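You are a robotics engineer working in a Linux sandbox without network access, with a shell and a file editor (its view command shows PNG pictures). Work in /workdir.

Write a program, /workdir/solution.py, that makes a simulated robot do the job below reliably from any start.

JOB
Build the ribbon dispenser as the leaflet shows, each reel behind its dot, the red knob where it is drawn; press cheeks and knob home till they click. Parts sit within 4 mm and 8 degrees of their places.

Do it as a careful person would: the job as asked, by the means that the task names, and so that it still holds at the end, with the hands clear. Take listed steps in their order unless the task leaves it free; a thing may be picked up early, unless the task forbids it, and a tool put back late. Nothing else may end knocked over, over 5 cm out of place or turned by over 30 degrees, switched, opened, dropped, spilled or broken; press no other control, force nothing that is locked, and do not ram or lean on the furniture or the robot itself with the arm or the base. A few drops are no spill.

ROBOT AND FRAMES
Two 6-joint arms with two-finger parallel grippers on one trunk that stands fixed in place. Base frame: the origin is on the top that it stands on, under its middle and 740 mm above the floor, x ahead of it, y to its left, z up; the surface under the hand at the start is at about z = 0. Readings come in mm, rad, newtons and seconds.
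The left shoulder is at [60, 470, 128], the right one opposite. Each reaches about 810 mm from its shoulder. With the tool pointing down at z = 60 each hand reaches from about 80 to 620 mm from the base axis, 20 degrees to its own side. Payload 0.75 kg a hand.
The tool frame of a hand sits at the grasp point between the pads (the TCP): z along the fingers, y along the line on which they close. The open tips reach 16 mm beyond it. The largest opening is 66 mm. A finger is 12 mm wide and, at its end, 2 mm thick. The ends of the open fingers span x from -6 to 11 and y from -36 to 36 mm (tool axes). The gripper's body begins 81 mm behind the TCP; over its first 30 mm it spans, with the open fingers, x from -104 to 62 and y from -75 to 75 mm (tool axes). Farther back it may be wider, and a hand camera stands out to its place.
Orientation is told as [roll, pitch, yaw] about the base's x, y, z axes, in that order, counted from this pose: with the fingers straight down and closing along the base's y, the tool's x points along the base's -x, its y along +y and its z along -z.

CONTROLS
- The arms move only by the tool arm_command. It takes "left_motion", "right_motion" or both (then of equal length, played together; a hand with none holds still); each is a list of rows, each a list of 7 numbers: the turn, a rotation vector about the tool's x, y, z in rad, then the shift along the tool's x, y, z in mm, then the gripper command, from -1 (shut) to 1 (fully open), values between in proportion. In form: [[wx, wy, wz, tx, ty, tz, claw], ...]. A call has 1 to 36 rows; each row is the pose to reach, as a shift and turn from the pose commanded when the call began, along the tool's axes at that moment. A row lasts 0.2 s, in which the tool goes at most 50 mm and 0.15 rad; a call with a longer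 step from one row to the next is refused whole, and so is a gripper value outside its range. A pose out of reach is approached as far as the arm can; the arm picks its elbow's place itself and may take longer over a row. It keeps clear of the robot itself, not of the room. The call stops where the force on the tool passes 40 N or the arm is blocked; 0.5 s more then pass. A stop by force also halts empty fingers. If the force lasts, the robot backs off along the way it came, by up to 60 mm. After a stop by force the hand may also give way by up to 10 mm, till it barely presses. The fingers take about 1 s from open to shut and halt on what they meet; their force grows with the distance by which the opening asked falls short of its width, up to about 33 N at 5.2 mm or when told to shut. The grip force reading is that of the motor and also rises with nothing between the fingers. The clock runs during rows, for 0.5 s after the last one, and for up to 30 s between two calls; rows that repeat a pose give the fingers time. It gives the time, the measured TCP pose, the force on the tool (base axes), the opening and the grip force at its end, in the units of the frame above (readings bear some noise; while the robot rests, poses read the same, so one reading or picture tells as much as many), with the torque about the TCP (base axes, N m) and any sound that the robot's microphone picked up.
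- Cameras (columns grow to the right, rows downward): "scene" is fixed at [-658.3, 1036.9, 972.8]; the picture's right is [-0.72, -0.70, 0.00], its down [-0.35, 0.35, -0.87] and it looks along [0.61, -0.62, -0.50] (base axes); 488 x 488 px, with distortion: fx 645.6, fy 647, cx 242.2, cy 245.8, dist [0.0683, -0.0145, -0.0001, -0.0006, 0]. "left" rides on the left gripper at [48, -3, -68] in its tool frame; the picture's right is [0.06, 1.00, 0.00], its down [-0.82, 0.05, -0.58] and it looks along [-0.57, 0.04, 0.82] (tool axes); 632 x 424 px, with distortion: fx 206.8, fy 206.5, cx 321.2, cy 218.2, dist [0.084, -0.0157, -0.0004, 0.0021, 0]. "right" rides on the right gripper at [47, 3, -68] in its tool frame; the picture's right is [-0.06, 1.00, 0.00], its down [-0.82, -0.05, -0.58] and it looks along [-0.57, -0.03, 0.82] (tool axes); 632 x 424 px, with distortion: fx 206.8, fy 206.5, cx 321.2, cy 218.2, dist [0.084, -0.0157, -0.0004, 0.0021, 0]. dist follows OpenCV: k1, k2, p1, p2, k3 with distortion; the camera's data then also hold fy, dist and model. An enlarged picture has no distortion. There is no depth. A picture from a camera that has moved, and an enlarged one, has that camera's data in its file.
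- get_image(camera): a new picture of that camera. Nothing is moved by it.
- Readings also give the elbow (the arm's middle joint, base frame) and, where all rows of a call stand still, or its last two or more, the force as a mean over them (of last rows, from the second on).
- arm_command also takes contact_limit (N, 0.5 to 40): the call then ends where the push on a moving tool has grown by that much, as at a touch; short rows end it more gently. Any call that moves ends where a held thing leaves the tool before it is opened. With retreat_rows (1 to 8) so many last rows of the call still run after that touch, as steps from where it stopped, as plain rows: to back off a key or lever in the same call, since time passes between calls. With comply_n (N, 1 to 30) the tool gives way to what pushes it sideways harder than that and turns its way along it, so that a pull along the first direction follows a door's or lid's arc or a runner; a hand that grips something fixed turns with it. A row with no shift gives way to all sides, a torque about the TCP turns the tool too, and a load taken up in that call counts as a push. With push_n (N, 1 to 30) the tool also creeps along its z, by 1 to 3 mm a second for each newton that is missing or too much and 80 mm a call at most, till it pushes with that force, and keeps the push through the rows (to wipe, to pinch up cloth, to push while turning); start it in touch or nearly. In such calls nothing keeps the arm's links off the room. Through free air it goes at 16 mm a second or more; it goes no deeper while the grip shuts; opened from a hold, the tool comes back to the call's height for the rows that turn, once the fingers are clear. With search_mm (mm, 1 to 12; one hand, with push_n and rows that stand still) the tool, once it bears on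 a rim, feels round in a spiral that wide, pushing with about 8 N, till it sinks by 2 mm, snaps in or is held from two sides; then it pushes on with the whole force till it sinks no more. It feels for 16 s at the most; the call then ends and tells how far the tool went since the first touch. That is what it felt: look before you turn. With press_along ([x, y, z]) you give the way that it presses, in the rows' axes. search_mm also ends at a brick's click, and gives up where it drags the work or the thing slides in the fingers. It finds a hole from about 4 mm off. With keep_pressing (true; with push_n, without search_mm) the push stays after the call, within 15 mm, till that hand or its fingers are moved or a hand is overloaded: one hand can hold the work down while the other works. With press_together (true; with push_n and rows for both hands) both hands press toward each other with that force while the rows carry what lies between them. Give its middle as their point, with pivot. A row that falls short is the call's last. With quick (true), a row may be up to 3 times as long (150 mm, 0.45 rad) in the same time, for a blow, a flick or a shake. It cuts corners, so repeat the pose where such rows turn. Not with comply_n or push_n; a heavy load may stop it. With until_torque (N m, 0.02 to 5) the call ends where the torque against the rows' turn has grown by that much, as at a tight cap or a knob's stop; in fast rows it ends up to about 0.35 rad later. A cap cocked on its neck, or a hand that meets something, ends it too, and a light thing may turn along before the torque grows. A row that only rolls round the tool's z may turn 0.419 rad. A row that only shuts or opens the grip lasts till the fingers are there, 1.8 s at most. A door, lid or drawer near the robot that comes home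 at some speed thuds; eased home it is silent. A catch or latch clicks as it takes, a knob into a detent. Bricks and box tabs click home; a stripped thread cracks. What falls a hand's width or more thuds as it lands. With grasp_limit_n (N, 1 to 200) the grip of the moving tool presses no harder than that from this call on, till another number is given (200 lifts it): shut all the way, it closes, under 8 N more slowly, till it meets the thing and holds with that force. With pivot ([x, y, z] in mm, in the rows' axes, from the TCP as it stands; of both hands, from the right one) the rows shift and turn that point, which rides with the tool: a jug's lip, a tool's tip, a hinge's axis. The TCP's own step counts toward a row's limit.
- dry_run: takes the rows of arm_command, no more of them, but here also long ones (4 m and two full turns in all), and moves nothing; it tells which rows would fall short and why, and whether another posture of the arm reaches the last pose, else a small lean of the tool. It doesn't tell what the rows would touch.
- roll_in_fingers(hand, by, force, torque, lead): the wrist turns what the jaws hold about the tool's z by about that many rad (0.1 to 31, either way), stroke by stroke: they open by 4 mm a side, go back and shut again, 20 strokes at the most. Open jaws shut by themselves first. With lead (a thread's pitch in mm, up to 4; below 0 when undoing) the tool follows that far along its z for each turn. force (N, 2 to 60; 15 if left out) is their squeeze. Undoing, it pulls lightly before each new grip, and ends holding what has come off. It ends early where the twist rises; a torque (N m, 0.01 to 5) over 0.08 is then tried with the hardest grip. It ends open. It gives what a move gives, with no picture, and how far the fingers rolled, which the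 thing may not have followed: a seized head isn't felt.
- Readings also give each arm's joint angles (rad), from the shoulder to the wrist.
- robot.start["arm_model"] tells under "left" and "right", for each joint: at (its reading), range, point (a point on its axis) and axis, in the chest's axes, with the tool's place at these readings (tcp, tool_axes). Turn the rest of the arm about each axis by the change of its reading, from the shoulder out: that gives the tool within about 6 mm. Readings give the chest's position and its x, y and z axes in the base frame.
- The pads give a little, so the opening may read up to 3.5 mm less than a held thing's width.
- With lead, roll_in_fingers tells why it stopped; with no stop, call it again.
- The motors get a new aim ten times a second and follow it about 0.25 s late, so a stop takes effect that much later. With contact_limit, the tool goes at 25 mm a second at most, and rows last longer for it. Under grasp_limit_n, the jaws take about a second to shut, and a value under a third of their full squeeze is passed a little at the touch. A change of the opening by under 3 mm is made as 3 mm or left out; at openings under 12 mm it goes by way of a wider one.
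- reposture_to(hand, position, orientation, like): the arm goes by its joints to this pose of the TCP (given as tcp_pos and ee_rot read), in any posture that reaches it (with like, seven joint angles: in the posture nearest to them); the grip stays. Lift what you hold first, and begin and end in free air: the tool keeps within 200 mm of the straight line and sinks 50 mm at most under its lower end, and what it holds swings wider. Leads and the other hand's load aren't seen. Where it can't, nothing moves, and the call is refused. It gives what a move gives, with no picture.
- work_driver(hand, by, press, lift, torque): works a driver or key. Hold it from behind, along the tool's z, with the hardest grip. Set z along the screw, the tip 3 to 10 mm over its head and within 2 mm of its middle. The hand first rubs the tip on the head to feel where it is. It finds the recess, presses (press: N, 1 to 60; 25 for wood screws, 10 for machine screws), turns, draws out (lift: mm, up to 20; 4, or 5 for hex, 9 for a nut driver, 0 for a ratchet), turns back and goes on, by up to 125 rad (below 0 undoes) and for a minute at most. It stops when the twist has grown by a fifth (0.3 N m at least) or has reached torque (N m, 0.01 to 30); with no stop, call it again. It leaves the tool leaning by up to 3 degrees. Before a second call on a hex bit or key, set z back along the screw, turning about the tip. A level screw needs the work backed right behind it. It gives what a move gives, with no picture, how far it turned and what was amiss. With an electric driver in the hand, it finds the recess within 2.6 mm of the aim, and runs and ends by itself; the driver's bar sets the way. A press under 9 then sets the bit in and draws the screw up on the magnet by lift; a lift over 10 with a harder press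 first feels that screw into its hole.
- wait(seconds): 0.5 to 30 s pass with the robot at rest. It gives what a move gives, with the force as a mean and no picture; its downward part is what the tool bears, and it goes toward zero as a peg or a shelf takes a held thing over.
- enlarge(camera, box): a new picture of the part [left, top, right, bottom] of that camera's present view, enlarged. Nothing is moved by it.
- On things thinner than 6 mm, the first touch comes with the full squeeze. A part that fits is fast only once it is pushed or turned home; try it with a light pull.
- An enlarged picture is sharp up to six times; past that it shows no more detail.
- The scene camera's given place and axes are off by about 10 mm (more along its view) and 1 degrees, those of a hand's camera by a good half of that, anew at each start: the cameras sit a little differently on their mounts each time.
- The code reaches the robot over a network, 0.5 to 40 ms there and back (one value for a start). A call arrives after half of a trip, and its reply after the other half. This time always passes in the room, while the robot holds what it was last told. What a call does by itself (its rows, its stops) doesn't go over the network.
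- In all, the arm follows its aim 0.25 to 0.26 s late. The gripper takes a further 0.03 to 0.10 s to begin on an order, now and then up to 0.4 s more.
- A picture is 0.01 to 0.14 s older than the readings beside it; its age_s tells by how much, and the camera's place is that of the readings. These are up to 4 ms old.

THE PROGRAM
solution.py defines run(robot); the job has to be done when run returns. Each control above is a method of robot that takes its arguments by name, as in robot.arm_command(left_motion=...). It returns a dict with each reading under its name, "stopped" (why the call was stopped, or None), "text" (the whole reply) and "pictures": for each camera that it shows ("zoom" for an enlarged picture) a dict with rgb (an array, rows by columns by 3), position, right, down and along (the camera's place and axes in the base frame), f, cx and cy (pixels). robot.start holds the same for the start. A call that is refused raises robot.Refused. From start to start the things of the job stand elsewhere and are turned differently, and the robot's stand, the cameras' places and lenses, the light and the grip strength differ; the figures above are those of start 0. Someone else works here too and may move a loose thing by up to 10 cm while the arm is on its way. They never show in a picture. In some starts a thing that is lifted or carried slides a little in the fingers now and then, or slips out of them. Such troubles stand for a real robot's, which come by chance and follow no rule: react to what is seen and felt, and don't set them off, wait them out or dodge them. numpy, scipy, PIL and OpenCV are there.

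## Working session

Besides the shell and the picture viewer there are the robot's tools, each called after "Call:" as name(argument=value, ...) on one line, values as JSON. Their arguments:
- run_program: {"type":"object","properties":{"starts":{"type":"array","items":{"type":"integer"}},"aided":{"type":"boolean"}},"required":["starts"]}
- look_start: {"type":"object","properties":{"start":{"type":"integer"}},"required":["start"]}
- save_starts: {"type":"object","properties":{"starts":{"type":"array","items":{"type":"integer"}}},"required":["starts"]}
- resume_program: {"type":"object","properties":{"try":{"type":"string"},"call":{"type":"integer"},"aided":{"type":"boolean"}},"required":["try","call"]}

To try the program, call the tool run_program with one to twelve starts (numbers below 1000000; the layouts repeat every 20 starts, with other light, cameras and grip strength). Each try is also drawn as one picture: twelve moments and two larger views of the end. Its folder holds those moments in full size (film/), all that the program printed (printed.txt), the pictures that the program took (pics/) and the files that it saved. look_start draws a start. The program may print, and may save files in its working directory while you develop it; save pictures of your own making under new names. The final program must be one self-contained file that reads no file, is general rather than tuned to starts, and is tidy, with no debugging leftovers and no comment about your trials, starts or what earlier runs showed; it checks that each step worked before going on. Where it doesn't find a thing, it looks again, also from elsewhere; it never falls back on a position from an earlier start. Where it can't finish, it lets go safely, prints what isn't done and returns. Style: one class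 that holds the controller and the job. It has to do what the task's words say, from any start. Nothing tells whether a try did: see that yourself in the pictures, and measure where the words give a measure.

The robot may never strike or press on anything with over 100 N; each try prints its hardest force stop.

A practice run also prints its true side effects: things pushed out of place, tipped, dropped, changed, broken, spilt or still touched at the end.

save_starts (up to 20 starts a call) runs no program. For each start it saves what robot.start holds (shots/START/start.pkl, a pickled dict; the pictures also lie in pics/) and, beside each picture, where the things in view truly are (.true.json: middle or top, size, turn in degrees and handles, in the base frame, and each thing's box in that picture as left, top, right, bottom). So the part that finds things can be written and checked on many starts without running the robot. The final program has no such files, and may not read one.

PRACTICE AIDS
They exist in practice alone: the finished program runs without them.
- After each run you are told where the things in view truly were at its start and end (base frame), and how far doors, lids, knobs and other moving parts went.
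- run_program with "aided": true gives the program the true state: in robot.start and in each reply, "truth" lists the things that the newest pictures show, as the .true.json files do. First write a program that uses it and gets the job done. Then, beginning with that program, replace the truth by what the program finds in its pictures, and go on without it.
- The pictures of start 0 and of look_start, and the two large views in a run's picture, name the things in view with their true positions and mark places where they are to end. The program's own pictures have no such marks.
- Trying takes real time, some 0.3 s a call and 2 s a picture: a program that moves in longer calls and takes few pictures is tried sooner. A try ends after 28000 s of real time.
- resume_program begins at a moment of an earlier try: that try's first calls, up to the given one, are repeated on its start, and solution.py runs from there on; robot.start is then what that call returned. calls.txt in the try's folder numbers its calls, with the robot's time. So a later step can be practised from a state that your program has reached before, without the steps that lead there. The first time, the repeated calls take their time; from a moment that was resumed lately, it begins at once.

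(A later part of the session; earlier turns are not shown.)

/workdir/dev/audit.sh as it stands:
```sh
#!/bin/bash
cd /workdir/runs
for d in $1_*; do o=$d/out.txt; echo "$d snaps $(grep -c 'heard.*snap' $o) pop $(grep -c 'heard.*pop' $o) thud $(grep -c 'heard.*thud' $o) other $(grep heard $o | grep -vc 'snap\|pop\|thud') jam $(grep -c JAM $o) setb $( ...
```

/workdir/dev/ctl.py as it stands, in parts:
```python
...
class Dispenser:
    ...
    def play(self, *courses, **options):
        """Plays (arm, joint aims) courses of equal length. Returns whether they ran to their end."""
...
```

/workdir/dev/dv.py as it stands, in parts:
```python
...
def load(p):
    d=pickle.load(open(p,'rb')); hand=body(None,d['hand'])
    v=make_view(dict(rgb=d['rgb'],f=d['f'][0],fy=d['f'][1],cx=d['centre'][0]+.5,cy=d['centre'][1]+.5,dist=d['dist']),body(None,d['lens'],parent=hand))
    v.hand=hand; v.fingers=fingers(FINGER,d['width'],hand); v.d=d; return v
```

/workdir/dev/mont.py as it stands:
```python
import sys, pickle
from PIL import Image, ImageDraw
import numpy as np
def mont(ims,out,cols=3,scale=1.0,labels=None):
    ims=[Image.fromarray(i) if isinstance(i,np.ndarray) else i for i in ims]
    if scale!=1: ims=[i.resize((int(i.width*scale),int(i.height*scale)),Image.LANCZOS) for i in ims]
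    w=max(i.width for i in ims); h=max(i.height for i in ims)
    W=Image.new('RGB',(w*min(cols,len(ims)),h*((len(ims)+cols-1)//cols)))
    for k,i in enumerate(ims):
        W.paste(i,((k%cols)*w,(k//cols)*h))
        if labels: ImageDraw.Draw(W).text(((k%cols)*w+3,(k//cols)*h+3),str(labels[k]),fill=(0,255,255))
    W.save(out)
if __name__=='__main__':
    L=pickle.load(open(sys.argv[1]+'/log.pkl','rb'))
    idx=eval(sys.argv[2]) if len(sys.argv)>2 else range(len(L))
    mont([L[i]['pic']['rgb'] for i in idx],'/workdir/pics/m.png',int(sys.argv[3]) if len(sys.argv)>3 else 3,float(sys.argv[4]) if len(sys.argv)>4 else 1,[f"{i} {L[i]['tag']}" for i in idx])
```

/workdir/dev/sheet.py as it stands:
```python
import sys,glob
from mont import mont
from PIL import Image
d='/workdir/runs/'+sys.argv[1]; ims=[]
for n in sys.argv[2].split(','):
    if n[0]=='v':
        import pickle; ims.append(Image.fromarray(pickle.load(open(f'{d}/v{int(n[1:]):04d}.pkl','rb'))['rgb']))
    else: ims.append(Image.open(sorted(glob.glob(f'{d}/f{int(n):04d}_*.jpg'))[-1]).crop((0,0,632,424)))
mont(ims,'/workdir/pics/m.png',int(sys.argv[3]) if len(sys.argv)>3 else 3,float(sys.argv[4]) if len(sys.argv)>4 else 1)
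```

Call:
run_program(starts=[50,65,88,90,91,92,93,94,95,96])

```text
start 50: the program ran to its end; ended at 736 s after 450 calls; force stops 0; side effects: none; picture: runs/040_start50/film.png
truly, at the start (base frame, mm): dispenser base middle [240.0, -81.0, 14.0], turned 102.0 degrees; satin reel middle [421.0, -318.0, 36.0], turned -180.0 degrees; satin reel middle [421.0, -206.0, 36.0], turned -180.0 degrees; satin reel middle [421.0, -374.0, 36.0], turned -180.0 degrees; satin reel middle [421.0, -262.0, 36.0], turned -180.0 degrees; dispenser rod middle [384.0, 41.0, 27.0], turned 0.0 degrees; end cheek middle [463.0, 20.0, 39.0], turned -90.0 degrees; end cheek middle [463.0, -55.0, 39.0], turned -90.0 degrees; rod knob middle [483.0, 167.0, 19.0], turned -48.0 degrees; parts board middle [430.0, 40.0, 14.0], turned -90.0 degrees; reel rack middle [420.0, -290.0, 8.0], turned -90.0 degrees; dispenser leaflet middle [621.0, -256.0, 133.0], turned -92.0 degrees; teal t-shirt middle [330.0, 423.0, 36.0], its own corners (two of the hem, then the upper outer ends) [[335.0, 344.0, 5.0], [327.0, 416.0, 5.0], [429.0, 472.0, 5.0], [254.0, 368.0, 5.0]], the middle of its top edge [354.0, 507.0, 9.0], 20% lying open; washing tub middle [340.0, 420.0, 35.0], turned 0.0 degrees
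truly, at the end (base frame, mm): dispenser base middle [254.0, -89.0, 14.0], turned -90.0 degrees; satin reel middle [259.0, -25.0, 48.0], turned 180.0 degrees; satin reel middle [257.0, -68.0, 48.0], turned 180.0 degrees; satin reel middle [257.0, -110.0, 48.0], turned 180.0 degrees; satin reel middle [257.0, -152.0, 48.0], turned 180.0 degrees; dispenser rod middle [258.0, -85.0, 47.0], turned 0.0 degrees; end cheek middle [258.0, 13.0, 39.0], turned -90.0 degrees; end cheek middle [258.0, -191.0, 39.0], turned -90.0 degrees; rod knob middle [258.0, -207.0, 47.0], turned -180.0 degrees; teal t-shirt middle [330.0, 423.0, 36.0], its own corners (two of the hem, then the upper outer ends) [[335.0, 344.0, 5.0], [327.0, 416.0, 5.0], [429.0, 472.0, 5.0], [254.0, 368.0, 5.0]], the middle of its top edge [354.0, 507.0, 9.0], 20% lying open; washing tub middle [340.0, 420.0, 35.0], turned 0.0 degrees; reel rack middle [420.0, -290.0, 8.0], turned -90.0 degrees; checked napkin middle [309.0, -733.0, 20.0], its own corners [[237.0, -684.0, 1.0], [278.0, -793.0, 1.0], [277.0, -769.0, 38.0], [365.0, -613.0, 3.0]], 22% lying open; dispenser leaflet middle [621.0, -256.0, 133.0], turned -92.0 degrees
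The ribbon dispenser is built.

start 65: the program ran to its end; ended at 835 s after 481 calls; force stops 0; side effects: none; picture: runs/040_start65/film.png
truly, at the start (base frame, mm): dispenser base middle [224.0, -115.0, 14.0], turned 92.0 degrees; satin reel middle [421.0, -168.0, 36.0], turned -180.0 degrees; satin reel middle [421.0, -56.0, 36.0], turned -180.0 degrees; satin reel middle [421.0, -224.0, 36.0], turned -180.0 degrees; satin reel middle [421.0, -112.0, 36.0], turned -180.0 degrees; dispenser rod middle [384.0, 191.0, 27.0], turned 0.0 degrees; end cheek middle [463.0, 170.0, 39.0], turned -90.0 degrees; end cheek middle [463.0, 95.0, 39.0], turned -90.0 degrees; rod knob middle [482.0, 347.0, 14.0], turned -82.0 degrees; parts board middle [430.0, 190.0, 14.0], turned -90.0 degrees; reel rack middle [420.0, -140.0, 8.0], turned -90.0 degrees; dispenser leaflet middle [628.0, -18.0, 133.0], turned -88.0 degrees; teal t-shirt middle [330.0, 573.0, 36.0], its own corners (two of the hem, then the upper outer ends) [[335.0, 494.0, 5.0], [327.0, 566.0, 5.0], [429.0, 622.0, 5.0], [254.0, 518.0, 5.0]], the middle of its top edge [353.0, 657.0, 9.0], 20% lying open; washing tub middle [340.0, 570.0, 35.0], turned 0.0 degrees
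truly, at the end (base frame, mm): dispenser base middle [245.0, 2.0, 14.0], turned -90.0 degrees; satin reel middle [248.0, 66.0, 48.0], turned 0.0 degrees; satin reel middle [248.0, 23.0, 48.0], turned 180.0 degrees; satin reel middle [247.0, -18.0, 48.0], turned 180.0 degrees; satin reel middle [247.0, -62.0, 48.0], turned 180.0 degrees; dispenser rod middle [249.0, 6.0, 47.0], turned 0.0 degrees; end cheek middle [248.0, 104.0, 39.0], turned 90.0 degrees; end cheek middle [248.0, -100.0, 39.0], turned -90.0 degrees; rod knob middle [249.0, -116.0, 47.0], turned 180.0 degrees; teal t-shirt middle [330.0, 573.0, 36.0], its own corners (two of the hem, then the upper outer ends) [[335.0, 494.0, 5.0], [327.0, 566.0, 5.0], [429.0, 622.0, 5.0], [254.0, 518.0, 5.0]], the middle of its top edge [353.0, 657.0, 9.0], 20% lying open; checked napkin middle [309.0, -583.0, 20.0], its own corners [[237.0, -534.0, 1.0], [278.0, -643.0, 1.0], [277.0, -619.0, 38.0], [365.0, -463.0, 3.0]], 22% lying open; washing tub middle [340.0, 570.0, 35.0], turned 0.0 degrees; parts board middle [429.0, 192.0, 14.0], turned -90.0 degrees; reel rack middle [421.0, -139.0, 8.0], turned -90.0 degrees
The ribbon dispenser is built.

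start 88: the program ran to its end; ended at 782 s after 478 calls; force stops 0; side effects: none; picture: runs/040_start88/film.png
truly, at the start (base frame, mm): dispenser base middle [237.0, -108.0, 14.0], turned -104.0 degrees; satin reel middle [421.0, -268.0, 36.0], turned -180.0 degrees; satin reel middle [421.0, -156.0, 36.0], turned -180.0 degrees; satin reel middle [421.0, -324.0, 36.0], turned -180.0 degrees; satin reel middle [421.0, -212.0, 36.0], turned -180.0 degrees; dispenser rod middle [394.0, 88.0, 27.0], turned -1.0 degrees; end cheek middle [472.0, 66.0, 39.0], turned -91.0 degrees; end cheek middle [471.0, -9.0, 39.0], turned -91.0 degrees; rod knob middle [482.0, 109.0, 19.0], turned -166.0 degrees; reel rack middle [420.0, -240.0, 8.0], turned -90.0 degrees; parts board middle [440.0, 86.0, 14.0], turned -91.0 degrees; dispenser leaflet middle [628.0, -100.0, 133.0], turned -89.0 degrees
truly, at the end (base frame, mm): dispenser base middle [241.0, -58.0, 14.0], turned -90.0 degrees; satin reel middle [243.0, 7.0, 48.0], turned 0.0 degrees; satin reel middle [244.0, -37.0, 48.0], turned -180.0 degrees; satin reel middle [244.0, -78.0, 48.0], turned 180.0 degrees; satin reel middle [244.0, -121.0, 48.0], turned 180.0 degrees; dispenser rod middle [245.0, -53.0, 47.0], turned 0.0 degrees; end cheek middle [245.0, 44.0, 39.0], turned 90.0 degrees; end cheek middle [244.0, -160.0, 39.0], turned -90.0 degrees; rod knob middle [245.0, -175.0, 47.0], turned 0.0 degrees; teal t-shirt middle [330.0, 473.0, 36.0], its own corners (two of the hem, then the upper outer ends) [[335.0, 394.0, 5.0], [327.0, 466.0, 5.0], [429.0, 522.0, 5.0], [254.0, 418.0, 5.0]], the middle of its top edge [353.0, 557.0, 9.0], 20% lying open; washing tub middle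 [340.0, 470.0, 35.0], turned 0.0 degrees; reel rack middle [420.0, -240.0, 8.0], turned -90.0 degrees; checked napkin middle [309.0, -683.0, 20.0], its own corners [[237.0, -634.0, 1.0], [278.0, -743.0, 1.0], [277.0, -719.0, 38.0], [365.0, -563.0, 3.0]], 22% lying open; parts board middle [437.0, 90.0, 14.0], turned -90.0 degrees
Setback: the fingers do not get round the purple cheek.
The ribbon dispenser is built.

start 90: the program ran to its end; ended at 754 s after 445 calls; force stops 0; side effects: none; picture: runs/040_start90/film.png
truly, at the start (base frame, mm): dispenser base middle [240.0, -81.0, 14.0], turned 102.0 degrees; satin reel middle [421.0, -318.0, 36.0], turned -180.0 degrees; satin reel middle [421.0, -206.0, 36.0], turned -180.0 degrees; satin reel middle [421.0, -374.0, 36.0], turned -180.0 degrees; satin reel middle [421.0, -262.0, 36.0], turned -180.0 degrees; dispenser rod middle [384.0, 41.0, 27.0], turned 0.0 degrees; end cheek middle [463.0, 20.0, 39.0], turned -90.0 degrees; end cheek middle [463.0, -55.0, 39.0], turned -90.0 degrees; rod knob middle [483.0, 167.0, 19.0], turned -48.0 degrees; parts board middle [430.0, 40.0, 14.0], turned -90.0 degrees; reel rack middle [420.0, -290.0, 8.0], turned -90.0 degrees; dispenser leaflet middle [621.0, -256.0, 133.0], turned -92.0 degrees; teal t-shirt middle [330.0, 423.0, 36.0], its own corners (two of the hem, then the upper outer ends) [[335.0, 344.0, 5.0], [327.0, 416.0, 5.0], [429.0, 472.0, 5.0], [254.0, 368.0, 5.0]], the middle of its top edge [354.0, 507.0, 9.0], 20% lying open; washing tub middle [340.0, 420.0, 35.0], turned 0.0 degrees
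truly, at the end (base frame, mm): dispenser base middle [254.0, -92.0, 14.0], turned -89.0 degrees; satin reel middle [259.0, -28.0, 48.0], turned -179.0 degrees; satin reel middle [257.0, -70.0, 48.0], turned -179.0 degrees; satin reel middle [257.0, -113.0, 48.0], turned -179.0 degrees; satin reel middle [258.0, -156.0, 48.0], turned -179.0 degrees; dispenser rod middle [259.0, -87.0, 47.0], turned 1.0 degrees; end cheek middle [257.0, 10.0, 39.0], turned -89.0 degrees; end cheek middle [259.0, -194.0, 39.0], turned -89.0 degrees; rod knob middle [260.0, -209.0, 47.0], turned -179.0 degrees; teal t-shirt middle [330.0, 423.0, 36.0], its own corners (two of the hem, then the upper outer ends) [[335.0, 344.0, 5.0], [327.0, 416.0, 5.0], [429.0, 472.0, 5.0], [254.0, 368.0, 5.0]], the middle of its top edge [354.0, 507.0, 9.0], 20% lying open; washing tub middle [340.0, 420.0, 35.0], turned 0.0 degrees; reel rack middle [420.0, -290.0, 8.0], turned -90.0 degrees; checked napkin middle [309.0, -733.0, 20.0], its own corners [[237.0, -684.0, 1.0], [278.0, -793.0, 1.0], [277.0, -769.0, 38.0], [365.0, -613.0, 3.0]], 22% lying open; dispenser leaflet middle [621.0, -256.0, 133.0], turned -92.0 degrees
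The ribbon dispenser is built.

start 91: the program ran to its end; ended at 777 s after 478 calls; force stops 0; side effects: none; picture: runs/040_start91/film.png
truly, at the start (base frame, mm): dispenser base middle [277.0, -35.0, 14.0], turned -83.0 degrees; satin reel middle [421.0, -168.0, 36.0], turned 180.0 degrees; satin reel middle [421.0, -56.0, 36.0], turned 180.0 degrees; satin reel middle [421.0, -224.0, 36.0], turned 180.0 degrees; satin reel middle [421.0, -112.0, 36.0], turned 180.0 degrees; dispenser rod middle [384.0, 191.0, 27.0], turned 0.0 degrees; end cheek middle [463.0, 170.0, 39.0], turned -90.0 degrees; end cheek middle [463.0, 95.0, 39.0], turned -90.0 degrees; rod knob middle [469.0, 291.0, 19.0], turned -80.0 degrees; reel rack middle [420.0, -140.0, 8.0], turned -90.0 degrees; parts board middle [430.0, 190.0, 14.0], turned -90.0 degrees; dispenser leaflet middle [626.0, 7.0, 133.0], turned -89.0 degrees
truly, at the end (base frame, mm): dispenser base middle [237.0, 3.0, 14.0], turned -92.0 degrees; satin reel middle [242.0, 67.0, 48.0], turned -2.0 degrees; satin reel middle [242.0, 25.0, 48.0], turned 178.0 degrees; satin reel middle [240.0, -18.0, 48.0], turned 179.0 degrees; satin reel middle [237.0, -59.0, 48.0], turned 178.0 degrees; dispenser rod middle [241.0, 8.0, 47.0], turned -1.0 degrees; end cheek middle [243.0, 105.0, 39.0], turned -92.0 degrees; end cheek middle [237.0, -99.0, 39.0], turned -92.0 degrees; rod knob middle [237.0, -115.0, 47.0], turned 179.0 degrees; teal t-shirt middle [331.0, 573.0, 36.0], its own corners (two of the hem, then the upper outer ends) [[335.0, 494.0, 5.0], [327.0, 566.0, 5.0], [429.0, 622.0, 5.0], [254.0, 518.0, 5.0]], the middle of its top edge [354.0, 657.0, 9.0], 20% lying open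; washing tub middle [340.0, 570.0, 35.0], turned 0.0 degrees; checked napkin middle [309.0, -584.0, 20.0], its own corners [[237.0, -535.0, 1.0], [278.0, -643.0, 1.0], [277.0, -620.0, 38.0], [365.0, -463.0, 3.0]], 22% lying open; parts board middle [428.0, 190.0, 14.0], turned -90.0 degrees; reel rack middle [420.0, -140.0, 8.0], turned -90.0 degrees
The ribbon dispenser is built.

start 92: the program ran to its end; ended at 923 s after 543 calls; force stops 0; side effects: none; picture: runs/040_start92/film.png
truly, at the start (base frame, mm): dispenser base middle [224.0, 39.0, 14.0], turned -86.0 degrees; satin reel middle [421.0, -218.0, 36.0], turned -180.0 degrees; satin reel middle [421.0, -106.0, 36.0], turned -180.0 degrees; satin reel middle [421.0, -274.0, 36.0], turned -180.0 degrees; satin reel middle [421.0, -162.0, 36.0], turned -180.0 degrees; dispenser rod middle [388.0, 140.0, 27.0], turned 0.0 degrees; end cheek middle [467.0, 119.0, 39.0], turned -90.0 degrees; end cheek middle [468.0, 44.0, 39.0], turned -90.0 degrees; rod knob middle [466.0, 240.0, 19.0], turned -56.0 degrees; reel rack middle [420.0, -190.0, 8.0], turned -90.0 degrees; parts board middle [434.0, 139.0, 14.0], turned -90.0 degrees; dispenser leaflet middle [630.0, -39.0, 133.0], turned -89.0 degrees; teal t-shirt middle [330.0, 523.0, 36.0], its own corners (two of the hem, then the upper outer ends) [[335.0, 444.0, 5.0], [327.0, 516.0, 5.0], [429.0, 572.0, 5.0], [254.0, 468.0, 5.0]], the middle of its top edge [353.0, 607.0, 9.0], 20% lying open; washing tub middle [340.0, 520.0, 35.0], turned 0.0 degrees
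truly, at the end (base frame, mm): dispenser base middle [246.0, -27.0, 14.0], turned -92.0 degrees; satin reel middle [251.0, 36.0, 48.0], turned -2.0 degrees; satin reel middle [249.0, -6.0, 48.0], turned 178.0 degrees; satin reel middle [248.0, -49.0, 48.0], turned 178.0 degrees; satin reel middle [247.0, -90.0, 48.0], turned 178.0 degrees; dispenser rod middle [250.0, -23.0, 47.0], turned -2.0 degrees; end cheek middle [252.0, 75.0, 39.0], turned -92.0 degrees; end cheek middle [246.0, -129.0, 39.0], turned -92.0 degrees; rod knob middle [246.0, -145.0, 47.0], turned -2.0 degrees; teal t-shirt middle [330.0, 523.0, 36.0], its own corners (two of the hem, then the upper outer ends) [[335.0, 444.0, 5.0], [327.0, 516.0, 5.0], [429.0, 572.0, 5.0], [254.0, 468.0, 5.0]], the middle of its top edge [353.0, 607.0, 9.0], 20% lying open; washing tub middle [340.0, 520.0, 35.0], turned 0.0 degrees; checked napkin middle [309.0, -633.0, 20.0], its own corners [[237.0, -584.0, 1.0], [278.0, -693.0, 1.0], [277.0, -669.0, 38.0], [365.0, -513.0, 3.0]], 22% lying open; reel rack middle [420.0, -190.0, 8.0], turned -90.0 degrees; parts board middle [433.0, 139.0, 14.0], turned -89.0 degrees
Setback: the pink reel is not seen on its seat.
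The ribbon dispenser is built.

start 93: the program ran to its end; ended at 809 s after 493 calls; force stops 0; side effects: none; picture: runs/040_start93/film.png
truly, at the start (base frame, mm): dispenser base middle [253.0, -42.0, 14.0], turned -102.0 degrees; satin reel middle [421.0, -218.0, 36.0], turned -180.0 degrees; satin reel middle [421.0, -106.0, 36.0], turned -180.0 degrees; satin reel middle [421.0, -274.0, 36.0], turned -180.0 degrees; satin reel middle [421.0, -162.0, 36.0], turned -180.0 degrees; dispenser rod middle [384.0, 141.0, 27.0], turned 0.0 degrees; end cheek middle [463.0, 120.0, 39.0], turned -90.0 degrees; end cheek middle [463.0, 45.0, 39.0], turned -90.0 degrees; rod knob middle [461.0, 222.0, 19.0], turned 75.0 degrees; parts board middle [430.0, 140.0, 14.0], turned -90.0 degrees; reel rack middle [420.0, -190.0, 8.0], turned -90.0 degrees; dispenser leaflet middle [623.0, -49.0, 133.0], turned -88.0 degrees; teal t-shirt middle [330.0, 523.0, 36.0], its own corners (two of the hem, then the upper outer ends) [[335.0, 444.0, 5.0], [327.0, 516.0, 5.0], [429.0, 572.0, 5.0], [254.0, 468.0, 5.0]], the middle of its top edge [353.0, 607.0, 9.0], 20% lying open; washing tub middle [340.0, 520.0, 35.0], turned 0.0 degrees
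truly, at the end (base frame, mm): dispenser base middle [240.0, -24.0, 14.0], turned -92.0 degrees; satin reel middle [246.0, 39.0, 48.0], turned -2.0 degrees; satin reel middle [244.0, -3.0, 48.0], turned 178.0 degrees; satin reel middle [242.0, -45.0, 48.0], turned 178.0 degrees; satin reel middle [241.0, -88.0, 48.0], turned 178.0 degrees; dispenser rod middle [245.0, -20.0, 47.0], turned -2.0 degrees; end cheek middle [248.0, 78.0, 39.0], turned 88.0 degrees; end cheek middle [240.0, -126.0, 39.0], turned -92.0 degrees; rod knob middle [241.0, -143.0, 47.0], turned 178.0 degrees; teal t-shirt middle [330.0, 523.0, 36.0], its own corners (two of the hem, then the upper outer ends) [[335.0, 444.0, 5.0], [327.0, 516.0, 5.0], [429.0, 572.0, 5.0], [254.0, 468.0, 5.0]], the middle of its top edge [353.0, 607.0, 9.0], 20% lying open; washing tub middle [340.0, 520.0, 35.0], turned 0.0 degrees; checked napkin middle [309.0, -633.0, 20.0], its own corners [[237.0, -584.0, 1.0], [278.0, -693.0, 1.0], [277.0, -669.0, 38.0], [365.0, -513.0, 3.0]], 22% lying open; reel rack middle [420.0, -190.0, 8.0], turned -90.0 degrees; parts board middle [428.0, 141.0, 14.0], turned -89.0 degrees
truly, parts that move: brown carton back bottom flap turns from 90 (shut) to 0 (open) degrees: 0 at the start, 0 to 0 on the way, 0 at the end
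The ribbon dispenser is built.

start 94: the program ran to its end; ended at 671 s after 417 calls; force stops 0; side effects: none; picture: runs/040_start94/film.png
truly, at the start (base frame, mm): dispenser base middle [244.0, -75.0, 14.0], turned -104.0 degrees; satin reel middle [421.0, -318.0, 36.0], turned -180.0 degrees; satin reel middle [421.0, -206.0, 36.0], turned -180.0 degrees; satin reel middle [421.0, -374.0, 36.0], turned -180.0 degrees; satin reel middle [421.0, -262.0, 36.0], turned -180.0 degrees; dispenser rod middle [384.0, 41.0, 27.0], turned 0.0 degrees; end cheek middle [463.0, 20.0, 39.0], turned -90.0 degrees; end cheek middle [463.0, -55.0, 39.0], turned -90.0 degrees; rod knob middle [461.0, 173.0, 19.0], turned -128.0 degrees; reel rack middle [420.0, -290.0, 8.0], turned -90.0 degrees; parts board middle [430.0, 40.0, 14.0], turned -90.0 degrees; dispenser leaflet middle [618.0, -81.0, 133.0], turned -91.0 degrees; teal t-shirt middle [330.0, 423.0, 36.0], its own corners (two of the hem, then the upper outer ends) [[335.0, 344.0, 5.0], [327.0, 416.0, 5.0], [429.0, 472.0, 5.0], [254.0, 368.0, 5.0]], the middle of its top edge [354.0, 507.0, 9.0], 20% lying open; washing tub middle [340.0, 420.0, 35.0], turned 0.0 degrees
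truly, at the end (base frame, mm): dispenser base middle [243.0, -91.0, 14.0], turned -92.0 degrees; satin reel middle [250.0, -27.0, 48.0], turned 178.0 degrees; satin reel middle [247.0, -71.0, 48.0], turned 178.0 degrees; satin reel middle [246.0, -112.0, 48.0], turned 178.0 degrees; satin reel middle [245.0, -154.0, 48.0], turned 178.0 degrees; dispenser rod middle [248.0, -88.0, 47.0], turned -2.0 degrees; end cheek middle [250.0, 11.0, 39.0], turned -92.0 degrees; end cheek middle [244.0, -193.0, 39.0], turned -92.0 degrees; rod knob middle [244.0, -210.0, 47.0], turned 178.0 degrees; teal t-shirt middle [330.0, 423.0, 36.0], its own corners (two of the hem, then the upper outer ends) [[335.0, 344.0, 5.0], [327.0, 416.0, 5.0], [429.0, 472.0, 5.0], [254.0, 368.0, 5.0]], the middle of its top edge [354.0, 507.0, 9.0], 20% lying open; washing tub middle [340.0, 420.0, 35.0], turned 0.0 degrees; reel rack middle [420.0, -290.0, 8.0], turned -90.0 degrees; checked napkin middle [309.0, -733.0, 20.0], its own corners [[237.0, -684.0, 1.0], [278.0, -793.0, 1.0], [277.0, -769.0, 38.0], [365.0, -613.0, 3.0]], 22% lying open
The ribbon dispenser is built.

start 95: the program ran to its end; ended at 822 s after 473 calls; force stops 0; side effects: none; picture: runs/040_start95/film.png
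truly, at the start (base frame, mm): dispenser base middle [229.0, -47.0, 14.0], turned 76.0 degrees; satin reel middle [421.0, -168.0, 36.0], turned -180.0 degrees; satin reel middle [421.0, -56.0, 36.0], turned -180.0 degrees; satin reel middle [421.0, -224.0, 36.0], turned -180.0 degrees; satin reel middle [421.0, -112.0, 36.0], turned -180.0 degrees; dispenser rod middle [384.0, 191.0, 27.0], turned 0.0 degrees; end cheek middle [463.0, 170.0, 39.0], turned -90.0 degrees; end cheek middle [463.0, 95.0, 39.0], turned -90.0 degrees; rod knob middle [465.0, 321.0, 19.0], turned 32.0 degrees; reel rack middle [420.0, -140.0, 8.0], turned -90.0 degrees; parts board middle [430.0, 190.0, 14.0], turned -90.0 degrees; dispenser leaflet middle [623.0, 4.0, 133.0], turned -87.0 degrees
truly, at the end (base frame, mm): dispenser base middle [239.0, 6.0, 14.0], turned -90.0 degrees; satin reel middle [241.0, 70.0, 48.0], turned 0.0 degrees; satin reel middle [244.0, 27.0, 48.0], turned -180.0 degrees; satin reel middle [242.0, -14.0, 48.0], turned -180.0 degrees; satin reel middle [242.0, -58.0, 48.0], turned -179.0 degrees; dispenser rod middle [243.0, 9.0, 47.0], turned 0.0 degrees; end cheek middle [242.0, 108.0, 39.0], turned 91.0 degrees; end cheek middle [243.0, -96.0, 39.0], turned -89.0 degrees; rod knob middle [244.0, -113.0, 47.0], turned 0.0 degrees; teal t-shirt middle [330.0, 573.0, 36.0], its own corners (two of the hem, then the upper outer ends) [[335.0, 494.0, 5.0], [327.0, 566.0, 5.0], [429.0, 622.0, 5.0], [254.0, 518.0, 5.0]], the middle of its top edge [353.0, 657.0, 9.0], 20% lying open; checked napkin middle [309.0, -583.0, 20.0], its own corners [[237.0, -534.0, 1.0], [278.0, -643.0, 1.0], [277.0, -619.0, 38.0], [365.0, -463.0, 3.0]], 22% lying open; washing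 tub middle [340.0, 570.0, 35.0], turned 0.0 degrees; parts board middle [429.0, 190.0, 14.0], turned -90.0 degrees; reel rack middle [420.0, -140.0, 8.0], turned -90.0 degrees
The ribbon dispenser is built.

start 96: the program ran to its end; ended at 782 s after 466 calls; force stops 0; side effects: none; picture: runs/040_start96/film.png
truly, at the start (base frame, mm): dispenser base middle [224.0, -20.0, 14.0], turned 79.0 degrees; satin reel middle [421.0, -218.0, 36.0], turned -180.0 degrees; satin reel middle [421.0, -106.0, 36.0], turned -180.0 degrees; satin reel middle [421.0, -274.0, 36.0], turned -180.0 degrees; satin reel middle [421.0, -162.0, 36.0], turned -180.0 degrees; dispenser rod middle [384.0, 141.0, 27.0], turned 0.0 degrees; end cheek middle [463.0, 120.0, 39.0], turned -90.0 degrees; end cheek middle [463.0, 45.0, 39.0], turned -90.0 degrees; rod knob middle [461.0, 248.0, 19.0], turned 102.0 degrees; reel rack middle [420.0, -190.0, 8.0], turned -90.0 degrees; parts board middle [430.0, 140.0, 14.0], turned -90.0 degrees; dispenser leaflet middle [622.0, -45.0, 133.0], turned -93.0 degrees
truly, at the end (base frame, mm): dispenser base middle [239.0, -28.0, 14.0], turned -89.0 degrees; satin reel middle [243.0, 36.0, 48.0], turned -179.0 degrees; satin reel middle [242.0, -6.0, 48.0], turned -179.0 degrees; satin reel middle [243.0, -48.0, 48.0], turned -178.0 degrees; satin reel middle [244.0, -91.0, 48.0], turned -179.0 degrees; dispenser rod middle [244.0, -24.0, 47.0], turned 1.0 degrees; end cheek middle [240.0, 74.0, 39.0], turned 91.0 degrees; end cheek middle [246.0, -129.0, 39.0], turned -89.0 degrees; rod knob middle [247.0, -147.0, 47.0], turned -179.0 degrees; teal t-shirt middle [330.0, 523.0, 36.0], its own corners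 (two of the hem, then the upper outer ends) [[335.0, 444.0, 5.0], [327.0, 516.0, 5.0], [429.0, 572.0, 5.0], [254.0, 468.0, 5.0]], the middle of its top edge [353.0, 607.0, 9.0], 20% lying open; washing tub middle [340.0, 520.0, 35.0], turned 0.0 degrees; checked napkin middle [309.0, -633.0, 20.0], its own corners [[237.0, -584.0, 1.0], [278.0, -693.0, 1.0], [277.0, -669.0, 38.0], [365.0, -513.0, 3.0]], 22% lying open; reel rack middle [420.0, -190.0, 8.0], turned -90.0 degrees; parts board middle [430.0, 141.0, 14.0], turned -90.0 degrees
The ribbon dispenser is built.
```

```bash
cd /workdir/dev && ./audit.sh 040; cat sb.sh; grep -v '   fit ' ../runs/040_start88/out.txt | grep -B32 -A6 SETBACK | cut -c1-190
```

```text
040_start50 snaps 3 pop 0 thud 0 other 0 jam 0 setb 0 tips 37:0.28 33:1.35 28:0.15 25:2.01 23:-0.93
040_start65 snaps 3 pop 0 thud 0 other 0 jam 0 setb 0 tips 35:1.77 31:0.69 27:1.01 23:0.81
040_start88 snaps 3 pop 0 thud 0 other 0 jam 0 setb 1 tips 35:1.73 28: 26:-0.03
040_start90 snaps 3 pop 0 thud 0 other 0 jam 0 setb 0 tips 37:0.92 30: 27:0.82
040_start91 snaps 3 pop 0 thud 0 other 0 jam 0 setb 0 tips 33:2.15 32:1.99 31: 26:0.96 23:
040_start92 snaps 3 pop 0 thud 0 other 0 jam 0 setb 1 tips 36:2.04 34:0. 29:1.26 25:1.09
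040_start93 snaps 3 pop 0 thud 0 other 0 jam 0 setb 0 tips 34:2.61 31:0.22 27:1.37 23:0.84
040_start94 snaps 3 pop 0 thud 0 other 0 jam 0 setb 0 tips 37: 30:0.48 25:0.06
040_start95 snaps 3 pop 0 thud 0 other 0 jam 0 setb 0 tips 34:2.65 27: 23:1.08
040_start96 snaps 3 pop 0 thud 0 other 0 jam 0 setb 0 tips 37:0.69 28:1.66 25:1.58
#!/bin/bash
# sb.sh run pattern before after
grep -v '  fit \|^\[[0-9]*\] > \|  !! \|\] seat ' /workdir/runs/$1/out.txt | sed 's/ rest .*//; s/stopped in row/SIR/g; s/  */ /g; s/\[ /[/g' | grep -m${5:-1} -B${3:-10} -A${4:-3} "$2" | cut -c1-170
[100] < open_to left (40,) -> 39.8 grip 0.1
[102] < sight_base left True (242.5,-56.5,0.1) z[-0.  0.  1.] yaw -89.3 rest 3 misfit 0.7 off [-0.22 -0.25  0.46  0.55 -0.89 -2.66]
[103] seat pink cheek 0.86 0.86 [ 0.81  0.61  0.18 -1.45  0.29  3.13]
[103] STATE ['pink cheek']
[106] < sight_base left True (242.9,-55.9,0.1) z[0. 0. 1.] yaw -89.4 rest 3 misfit 1.1 off [-0.23 -0.22  0.43  0.54 -0.88 -2.71]
[107] seat pink cheek 0.96 0.96 [ 0.96  0.21 -0.81  0.67  0.22 -0.03]
[114] < settle left 1.17 [ 0.1   0.08  0.05 -0.12  0.33 -1.1 ]
[116] thumb left 5 [-0.08  0.22 -0.05 -0.44 -0.26  2.2 ] [-0.6  1.1 -0.2]
[117] thumb left 10 [ 0.03  0.22 -0.05 -0.74  0.14  1.51] [ 0.7 -0.8  5.6]
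[118] thumb left 15 [ 0.14  0.29 -0.06 -1.15  0.14  1.4 ] [ 1.  -0.3  8.1]
[119] thumb left 20 [ 0.14  0.28 -0.06 -1.04  0.44  1.11] [ 2.3  0.3 14.3]
[120]    >> arm_command {} None heard: snap
[120] thumb left 25 [ 0.09  0.22  0.   -0.74  0.65  0.21] [ 1.2 -2.  19.1]
[123] < sight_base left True (242.8,-56.1,0.1) z[0. 0. 1.] yaw -89.3 rest 4 misfit 0.2 off [-0.22 -0.22  0.43  0.54 -0.88 -2.7 ]
[124] seat pink cheek 0.93 0.93 [ 1.05  0.27 -0.85  0.88  0.48 -1.76]
[124] STATE ['purple cheek']
[124] > fit_cheek purple cheek
[124] > survey 
[124] > fetch purple cheek
[124] > route purple cheek
[124] > survey 
[124] plan purple cheek True 3.05 right 50 (477.2,-16.3,38.9) z[-0.03  0.23 -0.97] yaw 88.3 (247.6,-161.8,44.4) z[-0.    0.21 -0.98] yaw 90.6
[124] > take purple cheek 
[127] resight 0.97 [-0.69 -0.17  0.77 -5.92  6.95  3.33]
[127] < resight right purple cheek (470.1,-4.8,6.0) z[ 0.03 -0.01  1.  ] yaw -90.5
[131] < settle right 3.42 [ 0.96 -0.65 -0.17  0.43 -0.41  3.14]
[132] resight 0.94 [-0.43 -0.89  0.09  1.04 -0.56  0.61]
[132] < resight right purple cheek (471.1,-5.4,6.6) z[ 0.02 -0.    1.  ] yaw -90.4
[136] < settle right 9.66 [ 0.2  -0.22  0.33  0.02  1.37  9.55]
[136]   !! take purple cheek  the fingers do not get round the purple cheek
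[136]   !! fetch purple cheek the fingers do not get round the purple cheek
[136]   !! fit_cheek purple cheek the fingers do not get round the purple cheek
[136] SETBACK the fingers do not get round the purple cheek
[136] > recover 
[137] < open_to right (66.0,) -> 65.8 grip 0.0
[138] > find_base 
[141] < sight_base right True (242.2,-57.1,-0.0) z[0. 0. 1.] yaw -89.3 rest 5 misfit 1.4 off [-0.05  0.22 -0.12  0.75 -0.76  1.51]
[144] < sight_base left True (242.7,-55.9,0.3) z[ 0. -0.  1.] yaw -89.4 rest 5 misfit 1.4 off [-0.22 -0.22  0.44  0.55 -0.9  -2.72]
[145] seat pink cheek 0.93 0.93 [ 0.36 -1.08 -0.77  2.69  0.72 -1.49]
```

```bash
cd /workdir/dev && grep -v '   fit ' ../runs/040_start92/out.txt | grep -B24 -A40 SETBACK | cut -c1-170
```

```text
[167] < resight right pink reel (421.2,-214.4,36.9) z[-0.01  1.   -0.  ] yaw 74.4
[169] < settle right 0.83 [ 0.01  0.1  -0.02 -0.44 -0.17 -0.68]
[170] < open_to right (0,) -> 21.6 grip 33.0
[172] held pink reel 0.94 [-0.13  0.   -0.1   1.07 -0.08  0.16]
[174] < sight_base right True (244.3,-24.4,0.3) z[ 0. -0.  1.] yaw -91.2 rest 6 misfit 1.1 off [ 0.63  0.27  0.12 -1.   -0.74  1.43]
[175] held pink reel 0.94 [-0.09  0.    0.07 -0.03  0.02 -0.04]
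[175] > bring right
[177] held pink reel 0.96 [-0.    0.   -0.02  0.05  0.02 -0.05]
[178] < sight_base right True (244.3,-24.5,0.1) z[0. 0. 1.] yaw -91.2 rest 6 misfit 0.9 off [ 0.62  0.3   0.12 -1.   -0.73  1.44]
[181] < settle right 0.61 [-0.04 -0.17 -0.06  0.25  0.03  0.53]
[183] after [ 0.15  0.36 -0.14 -0.22  0.15  5.73] [0.  0.  5.4]
[184] > bring right
[187] held pink reel 0.94 [ 0.36  1.5  -0.02  1.04 -0.1   4.92]
[188] < sight_base right True (244.3,-24.5,0.0) z[0. 0. 1.] yaw -91.2 rest 7 misfit 0.7 off [ 0.62  0.32  0.12 -1.   -0.73  1.45]
[194] < settle right 1.91 [ 0.01 -0.05 -0.01  1.88  0.1  -0.33]
[195]    >> arm_command {'push_n': 8, 'press_along': [0.3214541779105262, -0.22435259618150397, 0.919963653679039], 'search_mm': 3} None the right tool went since the fir
[196] held pink reel 0.92 [-0.14  0.01 -0.28 -0.1   0.06  0.03]
[197] < sight_base right True (244.1,-24.7,0.0) z[0. 0. 1.] yaw -91.2 rest 8 misfit 0.6 off [ 0.62  0.32  0.12 -1.   -0.73  1.45]
[197] felt [ 1.74  2.09 -1.55  1.52 -0.89  0.93] [6.8 8.9 5.5]
[197] > let_go right
[198] < open_to right (30.0,) -> 29.5 grip 0.1
[200] < sight_base right True (244.7,-24.5,0.0) z[ 0. -0.  1.] yaw -91.3 rest 8 misfit 0.9 off [ 0.62  0.33  0.11 -0.99 -0.72  1.45]
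[201] seat pink reel 0.47 0.47 [ 0.14 -2.63  1.28 -2.18 -0.21  3.96]
[201]   !! fit_reel pink reel the pink reel is not seen on its seat
[201] SETBACK the pink reel is not seen on its seat
[201] > recover 
[202] < open_to right (66.0,) -> 65.5 grip 0.1
[202] > find_base 
[203] < sight_base right True (244.7,-24.7,-0.2) z[ 0. -0.  1.] yaw -91.3 rest 9 misfit 0.4 off [ 0.62  0.33  0.11 -1.   -0.72  1.45]
[207] < sight_base left True (244.4,-24.1,0.3) z[-0. -0.  1.] yaw -91.3 rest 9 misfit 0.8 off [ 0.08  0.09  0.02 -1.89  1.72  0.79]
[208] seat pink cheek 0.85 0.85 [-0.28  0.6  -0.32  1.02  0.62 -2.46]
[208] seat purple cheek 0.9 0.9 [-0.01 -0.94  1.59  2.27  0.2  -0.24]
[208] seat pink reel 0.44 0.44 [ 0.04  3.03  2.63 -2.16  1.67  0.27]
[211] < sight_base right True (244.3,-24.5,0.1) z[0. 0. 1.] yaw -91.3 rest 9 misfit 0.4 off [ 0.63  0.34  0.08 -1.02 -0.71  1.42]
[212] seat pink reel 0.47 0.47 [-0.   -4.75 -1.8  -5.14 -0.3  -2.25]
[215] < sight_base left True (243.9,-23.9,0.4) z[ 0. -0.  1.] yaw -91.3 rest 9 misfit 2.9 off [ 0.06  0.09  0.05 -1.9   1.7   0.8 ]
[216] seat pink reel 0.45 0.45 [-0.01  1.59 -0.12 -4.47 -1.66  3.75]
[219] < sight_base right True (244.2,-24.2,-0.2) z[ 0. -0.  1.] yaw -91.3 rest 9 misfit 0.7 off [ 0.63  0.36  0.06 -1.02 -0.7   1.42]
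[220] seat pink reel 0.32 0.32 [-0.12 -5.92  1.73 -0.66 -2.34 -0.51]
[223] < sight_base left True (244.2,-24.4,-0.0) z[ 0. -0.  1.] yaw -91.3 rest 9 misfit 0.8 off [ 0.05  0.1   0.03 -1.9   1.71  0.8 ]
[224] seat pink reel 0.41 0.41 [ 0.16  4.68  1.36 -1.45 -0.35 -3.58]
[227] < sight_base right True (244.3,-24.4,-0.2) z[ 0. -0.  1.] yaw -91.2 rest 9 misfit 0.4 off [ 0.63  0.36  0.06 -1.02 -0.7   1.42]
[228] seat pink reel 0.4 0.4 [-0.04 -6.28 -1.2  -1.6   0.16 -4.56]
[228] STATE ['pink reel']
[228] > fit_reel pink reel
[228] > fetch pink reel
[228] > route pink reel
[228] > survey 
[230] > spot left
[232] spot pink reel False 0.64 117 (260.3,10.6,26.6) z[0.03 0.99 0.15] yaw 93.2
[232] spot pink reel True 0.91 157 (248.7,31.7,51.1) z[-0.01  0.95  0.32] yaw 89.7
[232] plan pink reel True 0.14 right 22 (251.7,25.6,69.1) z[ 0.    0.32 -0.95] yaw -179.6 (248.9,38.5,67.0) z[ 0.17 -0.   -0.98] yaw 178.8
[232] > take pink reel 
[235] resight 0.94 [ 0.22 -0.02  0.21 -0.37 -0.35  0.03]
[235] < resight right pink reel (248.3,31.4,51.1) z[-0.01  0.94  0.33] yaw -90.1
[237] < settle right 1.42 [-0.32  0.05 -0.07 -0.27 -0.72 -1.14]
[238] resight 0.95 [-0.07  0.   -0.04  0.04 -0.08 -0.37]
[238] < resight right pink reel (248.4,31.3,50.7) z[-0.01  0.95  0.33] yaw -90.1
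[242] < settle right 1.03 [-0.13  0.24  0.05 -0.68 -0.69 -0.22]
[243] < open_to right (0,) -> 21.6 grip 33.2
[245] held pink reel 0.94 [-0.68  0.    0.12  0.24  0.   -0.15]
[247] < sight_base right True (244.1,-24.3,0.0) z[-0. -0.  1.] yaw -91.2 rest 9 misfit 1.5 off [ 0.62  0.36  0.04 -1.02 -0.69  1.43]
[248] held pink reel 0.94 [-0.15  0.   -0.07 -0.08  0.02  0.14]
[248] > bring right
[250] held pink reel 0.94 [ 0.14  0.    0.01  0.05 -0.03  0.02]
```

```bash
cd /workdir/dev && grep -v '   fit ' ../runs/040_start88/out.txt | grep -A42 SETBACK | tail -34 | cut -c1-190; python3 - <<'E'
import pickle,numpy as np
np.set_printoptions(precision=2,suppress=True,linewidth=220)
f=open('/workdir/runs/040_start88/play.pkl','rb')
while True:
    try: d=pickle.load(f)
    except EOFError: break
    if 128<=d['n']<=138: print(d['n'],d['who'],d['hand'][:3,3],d['force'],d['moment'],d['bias']*1000,(d['q']-d['goal'])*1000)
E
python3 sheet.py 040_start88 v127,v132 2 0.8
```

```text
[145] > survey 
[147] > spot right
[149] spot purple cheek False 0.94 140 (472.6,-1.8,4.7) z[ 0.01 -0.01  1.  ] yaw 88.0
[149] > fetch purple cheek
[149] > route purple cheek
[149] > survey 
[149] plan purple cheek True 0.78 right 50 (473.0,-1.2,42.6) z[ 0.01  0.43 -0.9 ] yaw -92.2 (247.4,-156.9,46.1) z[-0.01  0.42 -0.91] yaw -89.4
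[149] > take purple cheek 
[151] resight 0.95 [-0.35 -0.21 -0.23 -1.19 -1.46  2.84]
[151] < resight right purple cheek (471.4,-3.2,7.6) z[ 0.01 -0.01  1.  ] yaw 87.8
[154] < settle right 0.78 [-0.03 -0.04 -0.04  0.27 -0.52 -0.51]
[155] resight 0.96 [-0.59  0.02  0.81  0.14 -0.74  0.33]
[155] < resight right purple cheek (471.6,-3.9,7.9) z[0.01 0.   1.  ] yaw 88.6
[159] < settle right 2.55 [ 0.37 -0.21  0.04  0.74  1.37  1.97]
[160] < open_to right (0,) -> 48.9 grip 32.6
[162] held purple cheek 0.96 [ 0.12  0.06 -0.47 -0.5  -0.21 -0.56]
[164] < sight_base right True (242.9,-55.8,-0.4) z[ 0. -0.  1.] yaw -89.4 rest 5 misfit 2.2 off [-0.09  0.22 -0.06  0.75 -0.82  1.46]
[165] held purple cheek 0.93 [ 0.03  0.3  -0.12  0.22 -0.04  0.05]
[165] > bring right
[167] held purple cheek 0.95 [-0.07 -0.16 -0.05 -0.03  0.   -0.05]
[168] < sight_base right True (243.0,-56.0,-0.3) z[ 0. -0.  1.] yaw -89.4 rest 5 misfit 1.7 off [-0.1   0.21 -0.03  0.75 -0.85  1.44]
[172] < settle right 0.86 [-0.04 -0.28  0.23 -0.11 -0.49  0.59]
[173]    >> arm_command {'push_n': 8, 'press_along': [0.7408496883664447, 0.3765854645515993, 0.5561700523543117], 'search_mm': 3} stopped in row 3 (right hand): it sank and bears again, or 
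[174] held purple cheek 0.94 [ 0.   -0.57 -0.09 -0.32 -0.02  0.06]
[175] < sight_base right False 
[175] felt [ 1.4   3.99  0.38 -0.66 -0.18  2.16] [-0.4 -2.1  3.5]
[175] > let_go right
[176] < open_to right (66.0,) -> 65.8 grip 0.1
[178] < sight_base right True (242.7,-55.9,-0.0) z[ 0. -0.  1.] yaw -89.3 rest 6 misfit 2.4 off [-0.11  0.16  0.02  0.75 -0.89  1.42]
[179] seat purple cheek 0.93 0.93 [ 0.17 -1.1  -0.21 -0.08  0.06  1.58]
[179] STATE ['purple cheek']
[182] < sight_base right True (242.5,-56.1,0.1) z[ 0. -0.  1.] yaw -89.3 rest 6 misfit 0.3 off [-0.09  0.17  0.03  0.75 -0.9   1.45]
[183] seat purple cheek 0.93 0.93 [-0.23 -0.69 -0.54 -0.3   0.05 -0.22]
[188] < settle right 0.45 [ 0.05  0.01  0.11 -0.21 -0.3   0.23]
128 move [469.67 -16.24  80.89] [-1.5 -3.3 -1.7] [ 0.   -0.05 -0.01] [ 0.25 -5.32  2.84  9.43 -5.32 -1.81] [  2.74  35.7  -70.28   6.24  41.75   4.89]
129 settle [473.08 -16.46  85.43] [-2.5 -2.7 -0.2] [ 0.   -0.03 -0.02] [ -1.4  -14.32  11.84   5.69 -14.32  -4.74] [ -0.51  20.78 -54.78   3.38  22.59   1.25]
130 settle [473.49 -16.74  80.52] [ 1.7  3.  -1.1] [-0.02  0.02 -0.01] [ -1.09 -23.32  20.84   3.66 -23.32  -5.49] [ -0.29  18.5  -34.36   0.17   7.12   0.44]
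131 settle [472.9  -17.95  84.44] [-1.7 -0.9 -0.2] [-0.01  0.01  0.01] [ -0.92 -32.32  29.84   3.56 -27.59  -5.76] [ -2.16   1.16 -12.89   3.73   0.97  -0.18]
133 move [474.68  -7.62  47.9 ] [ 1.5  2.7 -0.7] [-0.03  0.04  0.  ] [ -0.92 -32.32  29.84   3.56 -27.59  -5.76] [ -1.38  -2.12 -10.75  -0.66  -5.48  -0.47]
134 settle [472.01 -10.38  40.24] [-1.6 -1.6 -1.3] [ 0.05 -0.04  0.03] [ -0.09 -31.04  36.29   3.95 -24.3   -5.48] [-1.57  1.49  5.53 -0.37 -2.08 -1.46]
135 settle [471.    -8.59  41.06] [3.2 4.2 0.4] [-0.03  0.04  0.03] [  0.85 -31.94  32.97   4.17 -23.05  -4.61] [  2.15 -10.69  27.39  -1.73 -20.42  -1.13]
136 settle [471.75  -7.81  52.46] [-2.6 -2.7 -0.2] [-0.01 -0.02  0.01] [ -0.44 -25.52  23.97   5.21 -14.05  -3.93] [  1.45  12.69 -56.53  -0.11  38.91   1.95]
137 g [471.84  -7.81  52.45] [-3.6 -2.8 -0.4] [ 0.06 -0.05  0.02] [ -0.92 -32.32  29.84   3.56 -27.59  -5.76] [  1.8   18.42 -68.13  -1.61  46.06   3.21]
138 move [471.34 -21.25 109.25] [2.3 2.9 0.2] [0.04 0.03 0.02] [ -0.92 -32.32  29.84   3.56 -27.59  -5.76] [  0.24   3.7   -3.87   0.8  -10.68  -0.59]
```

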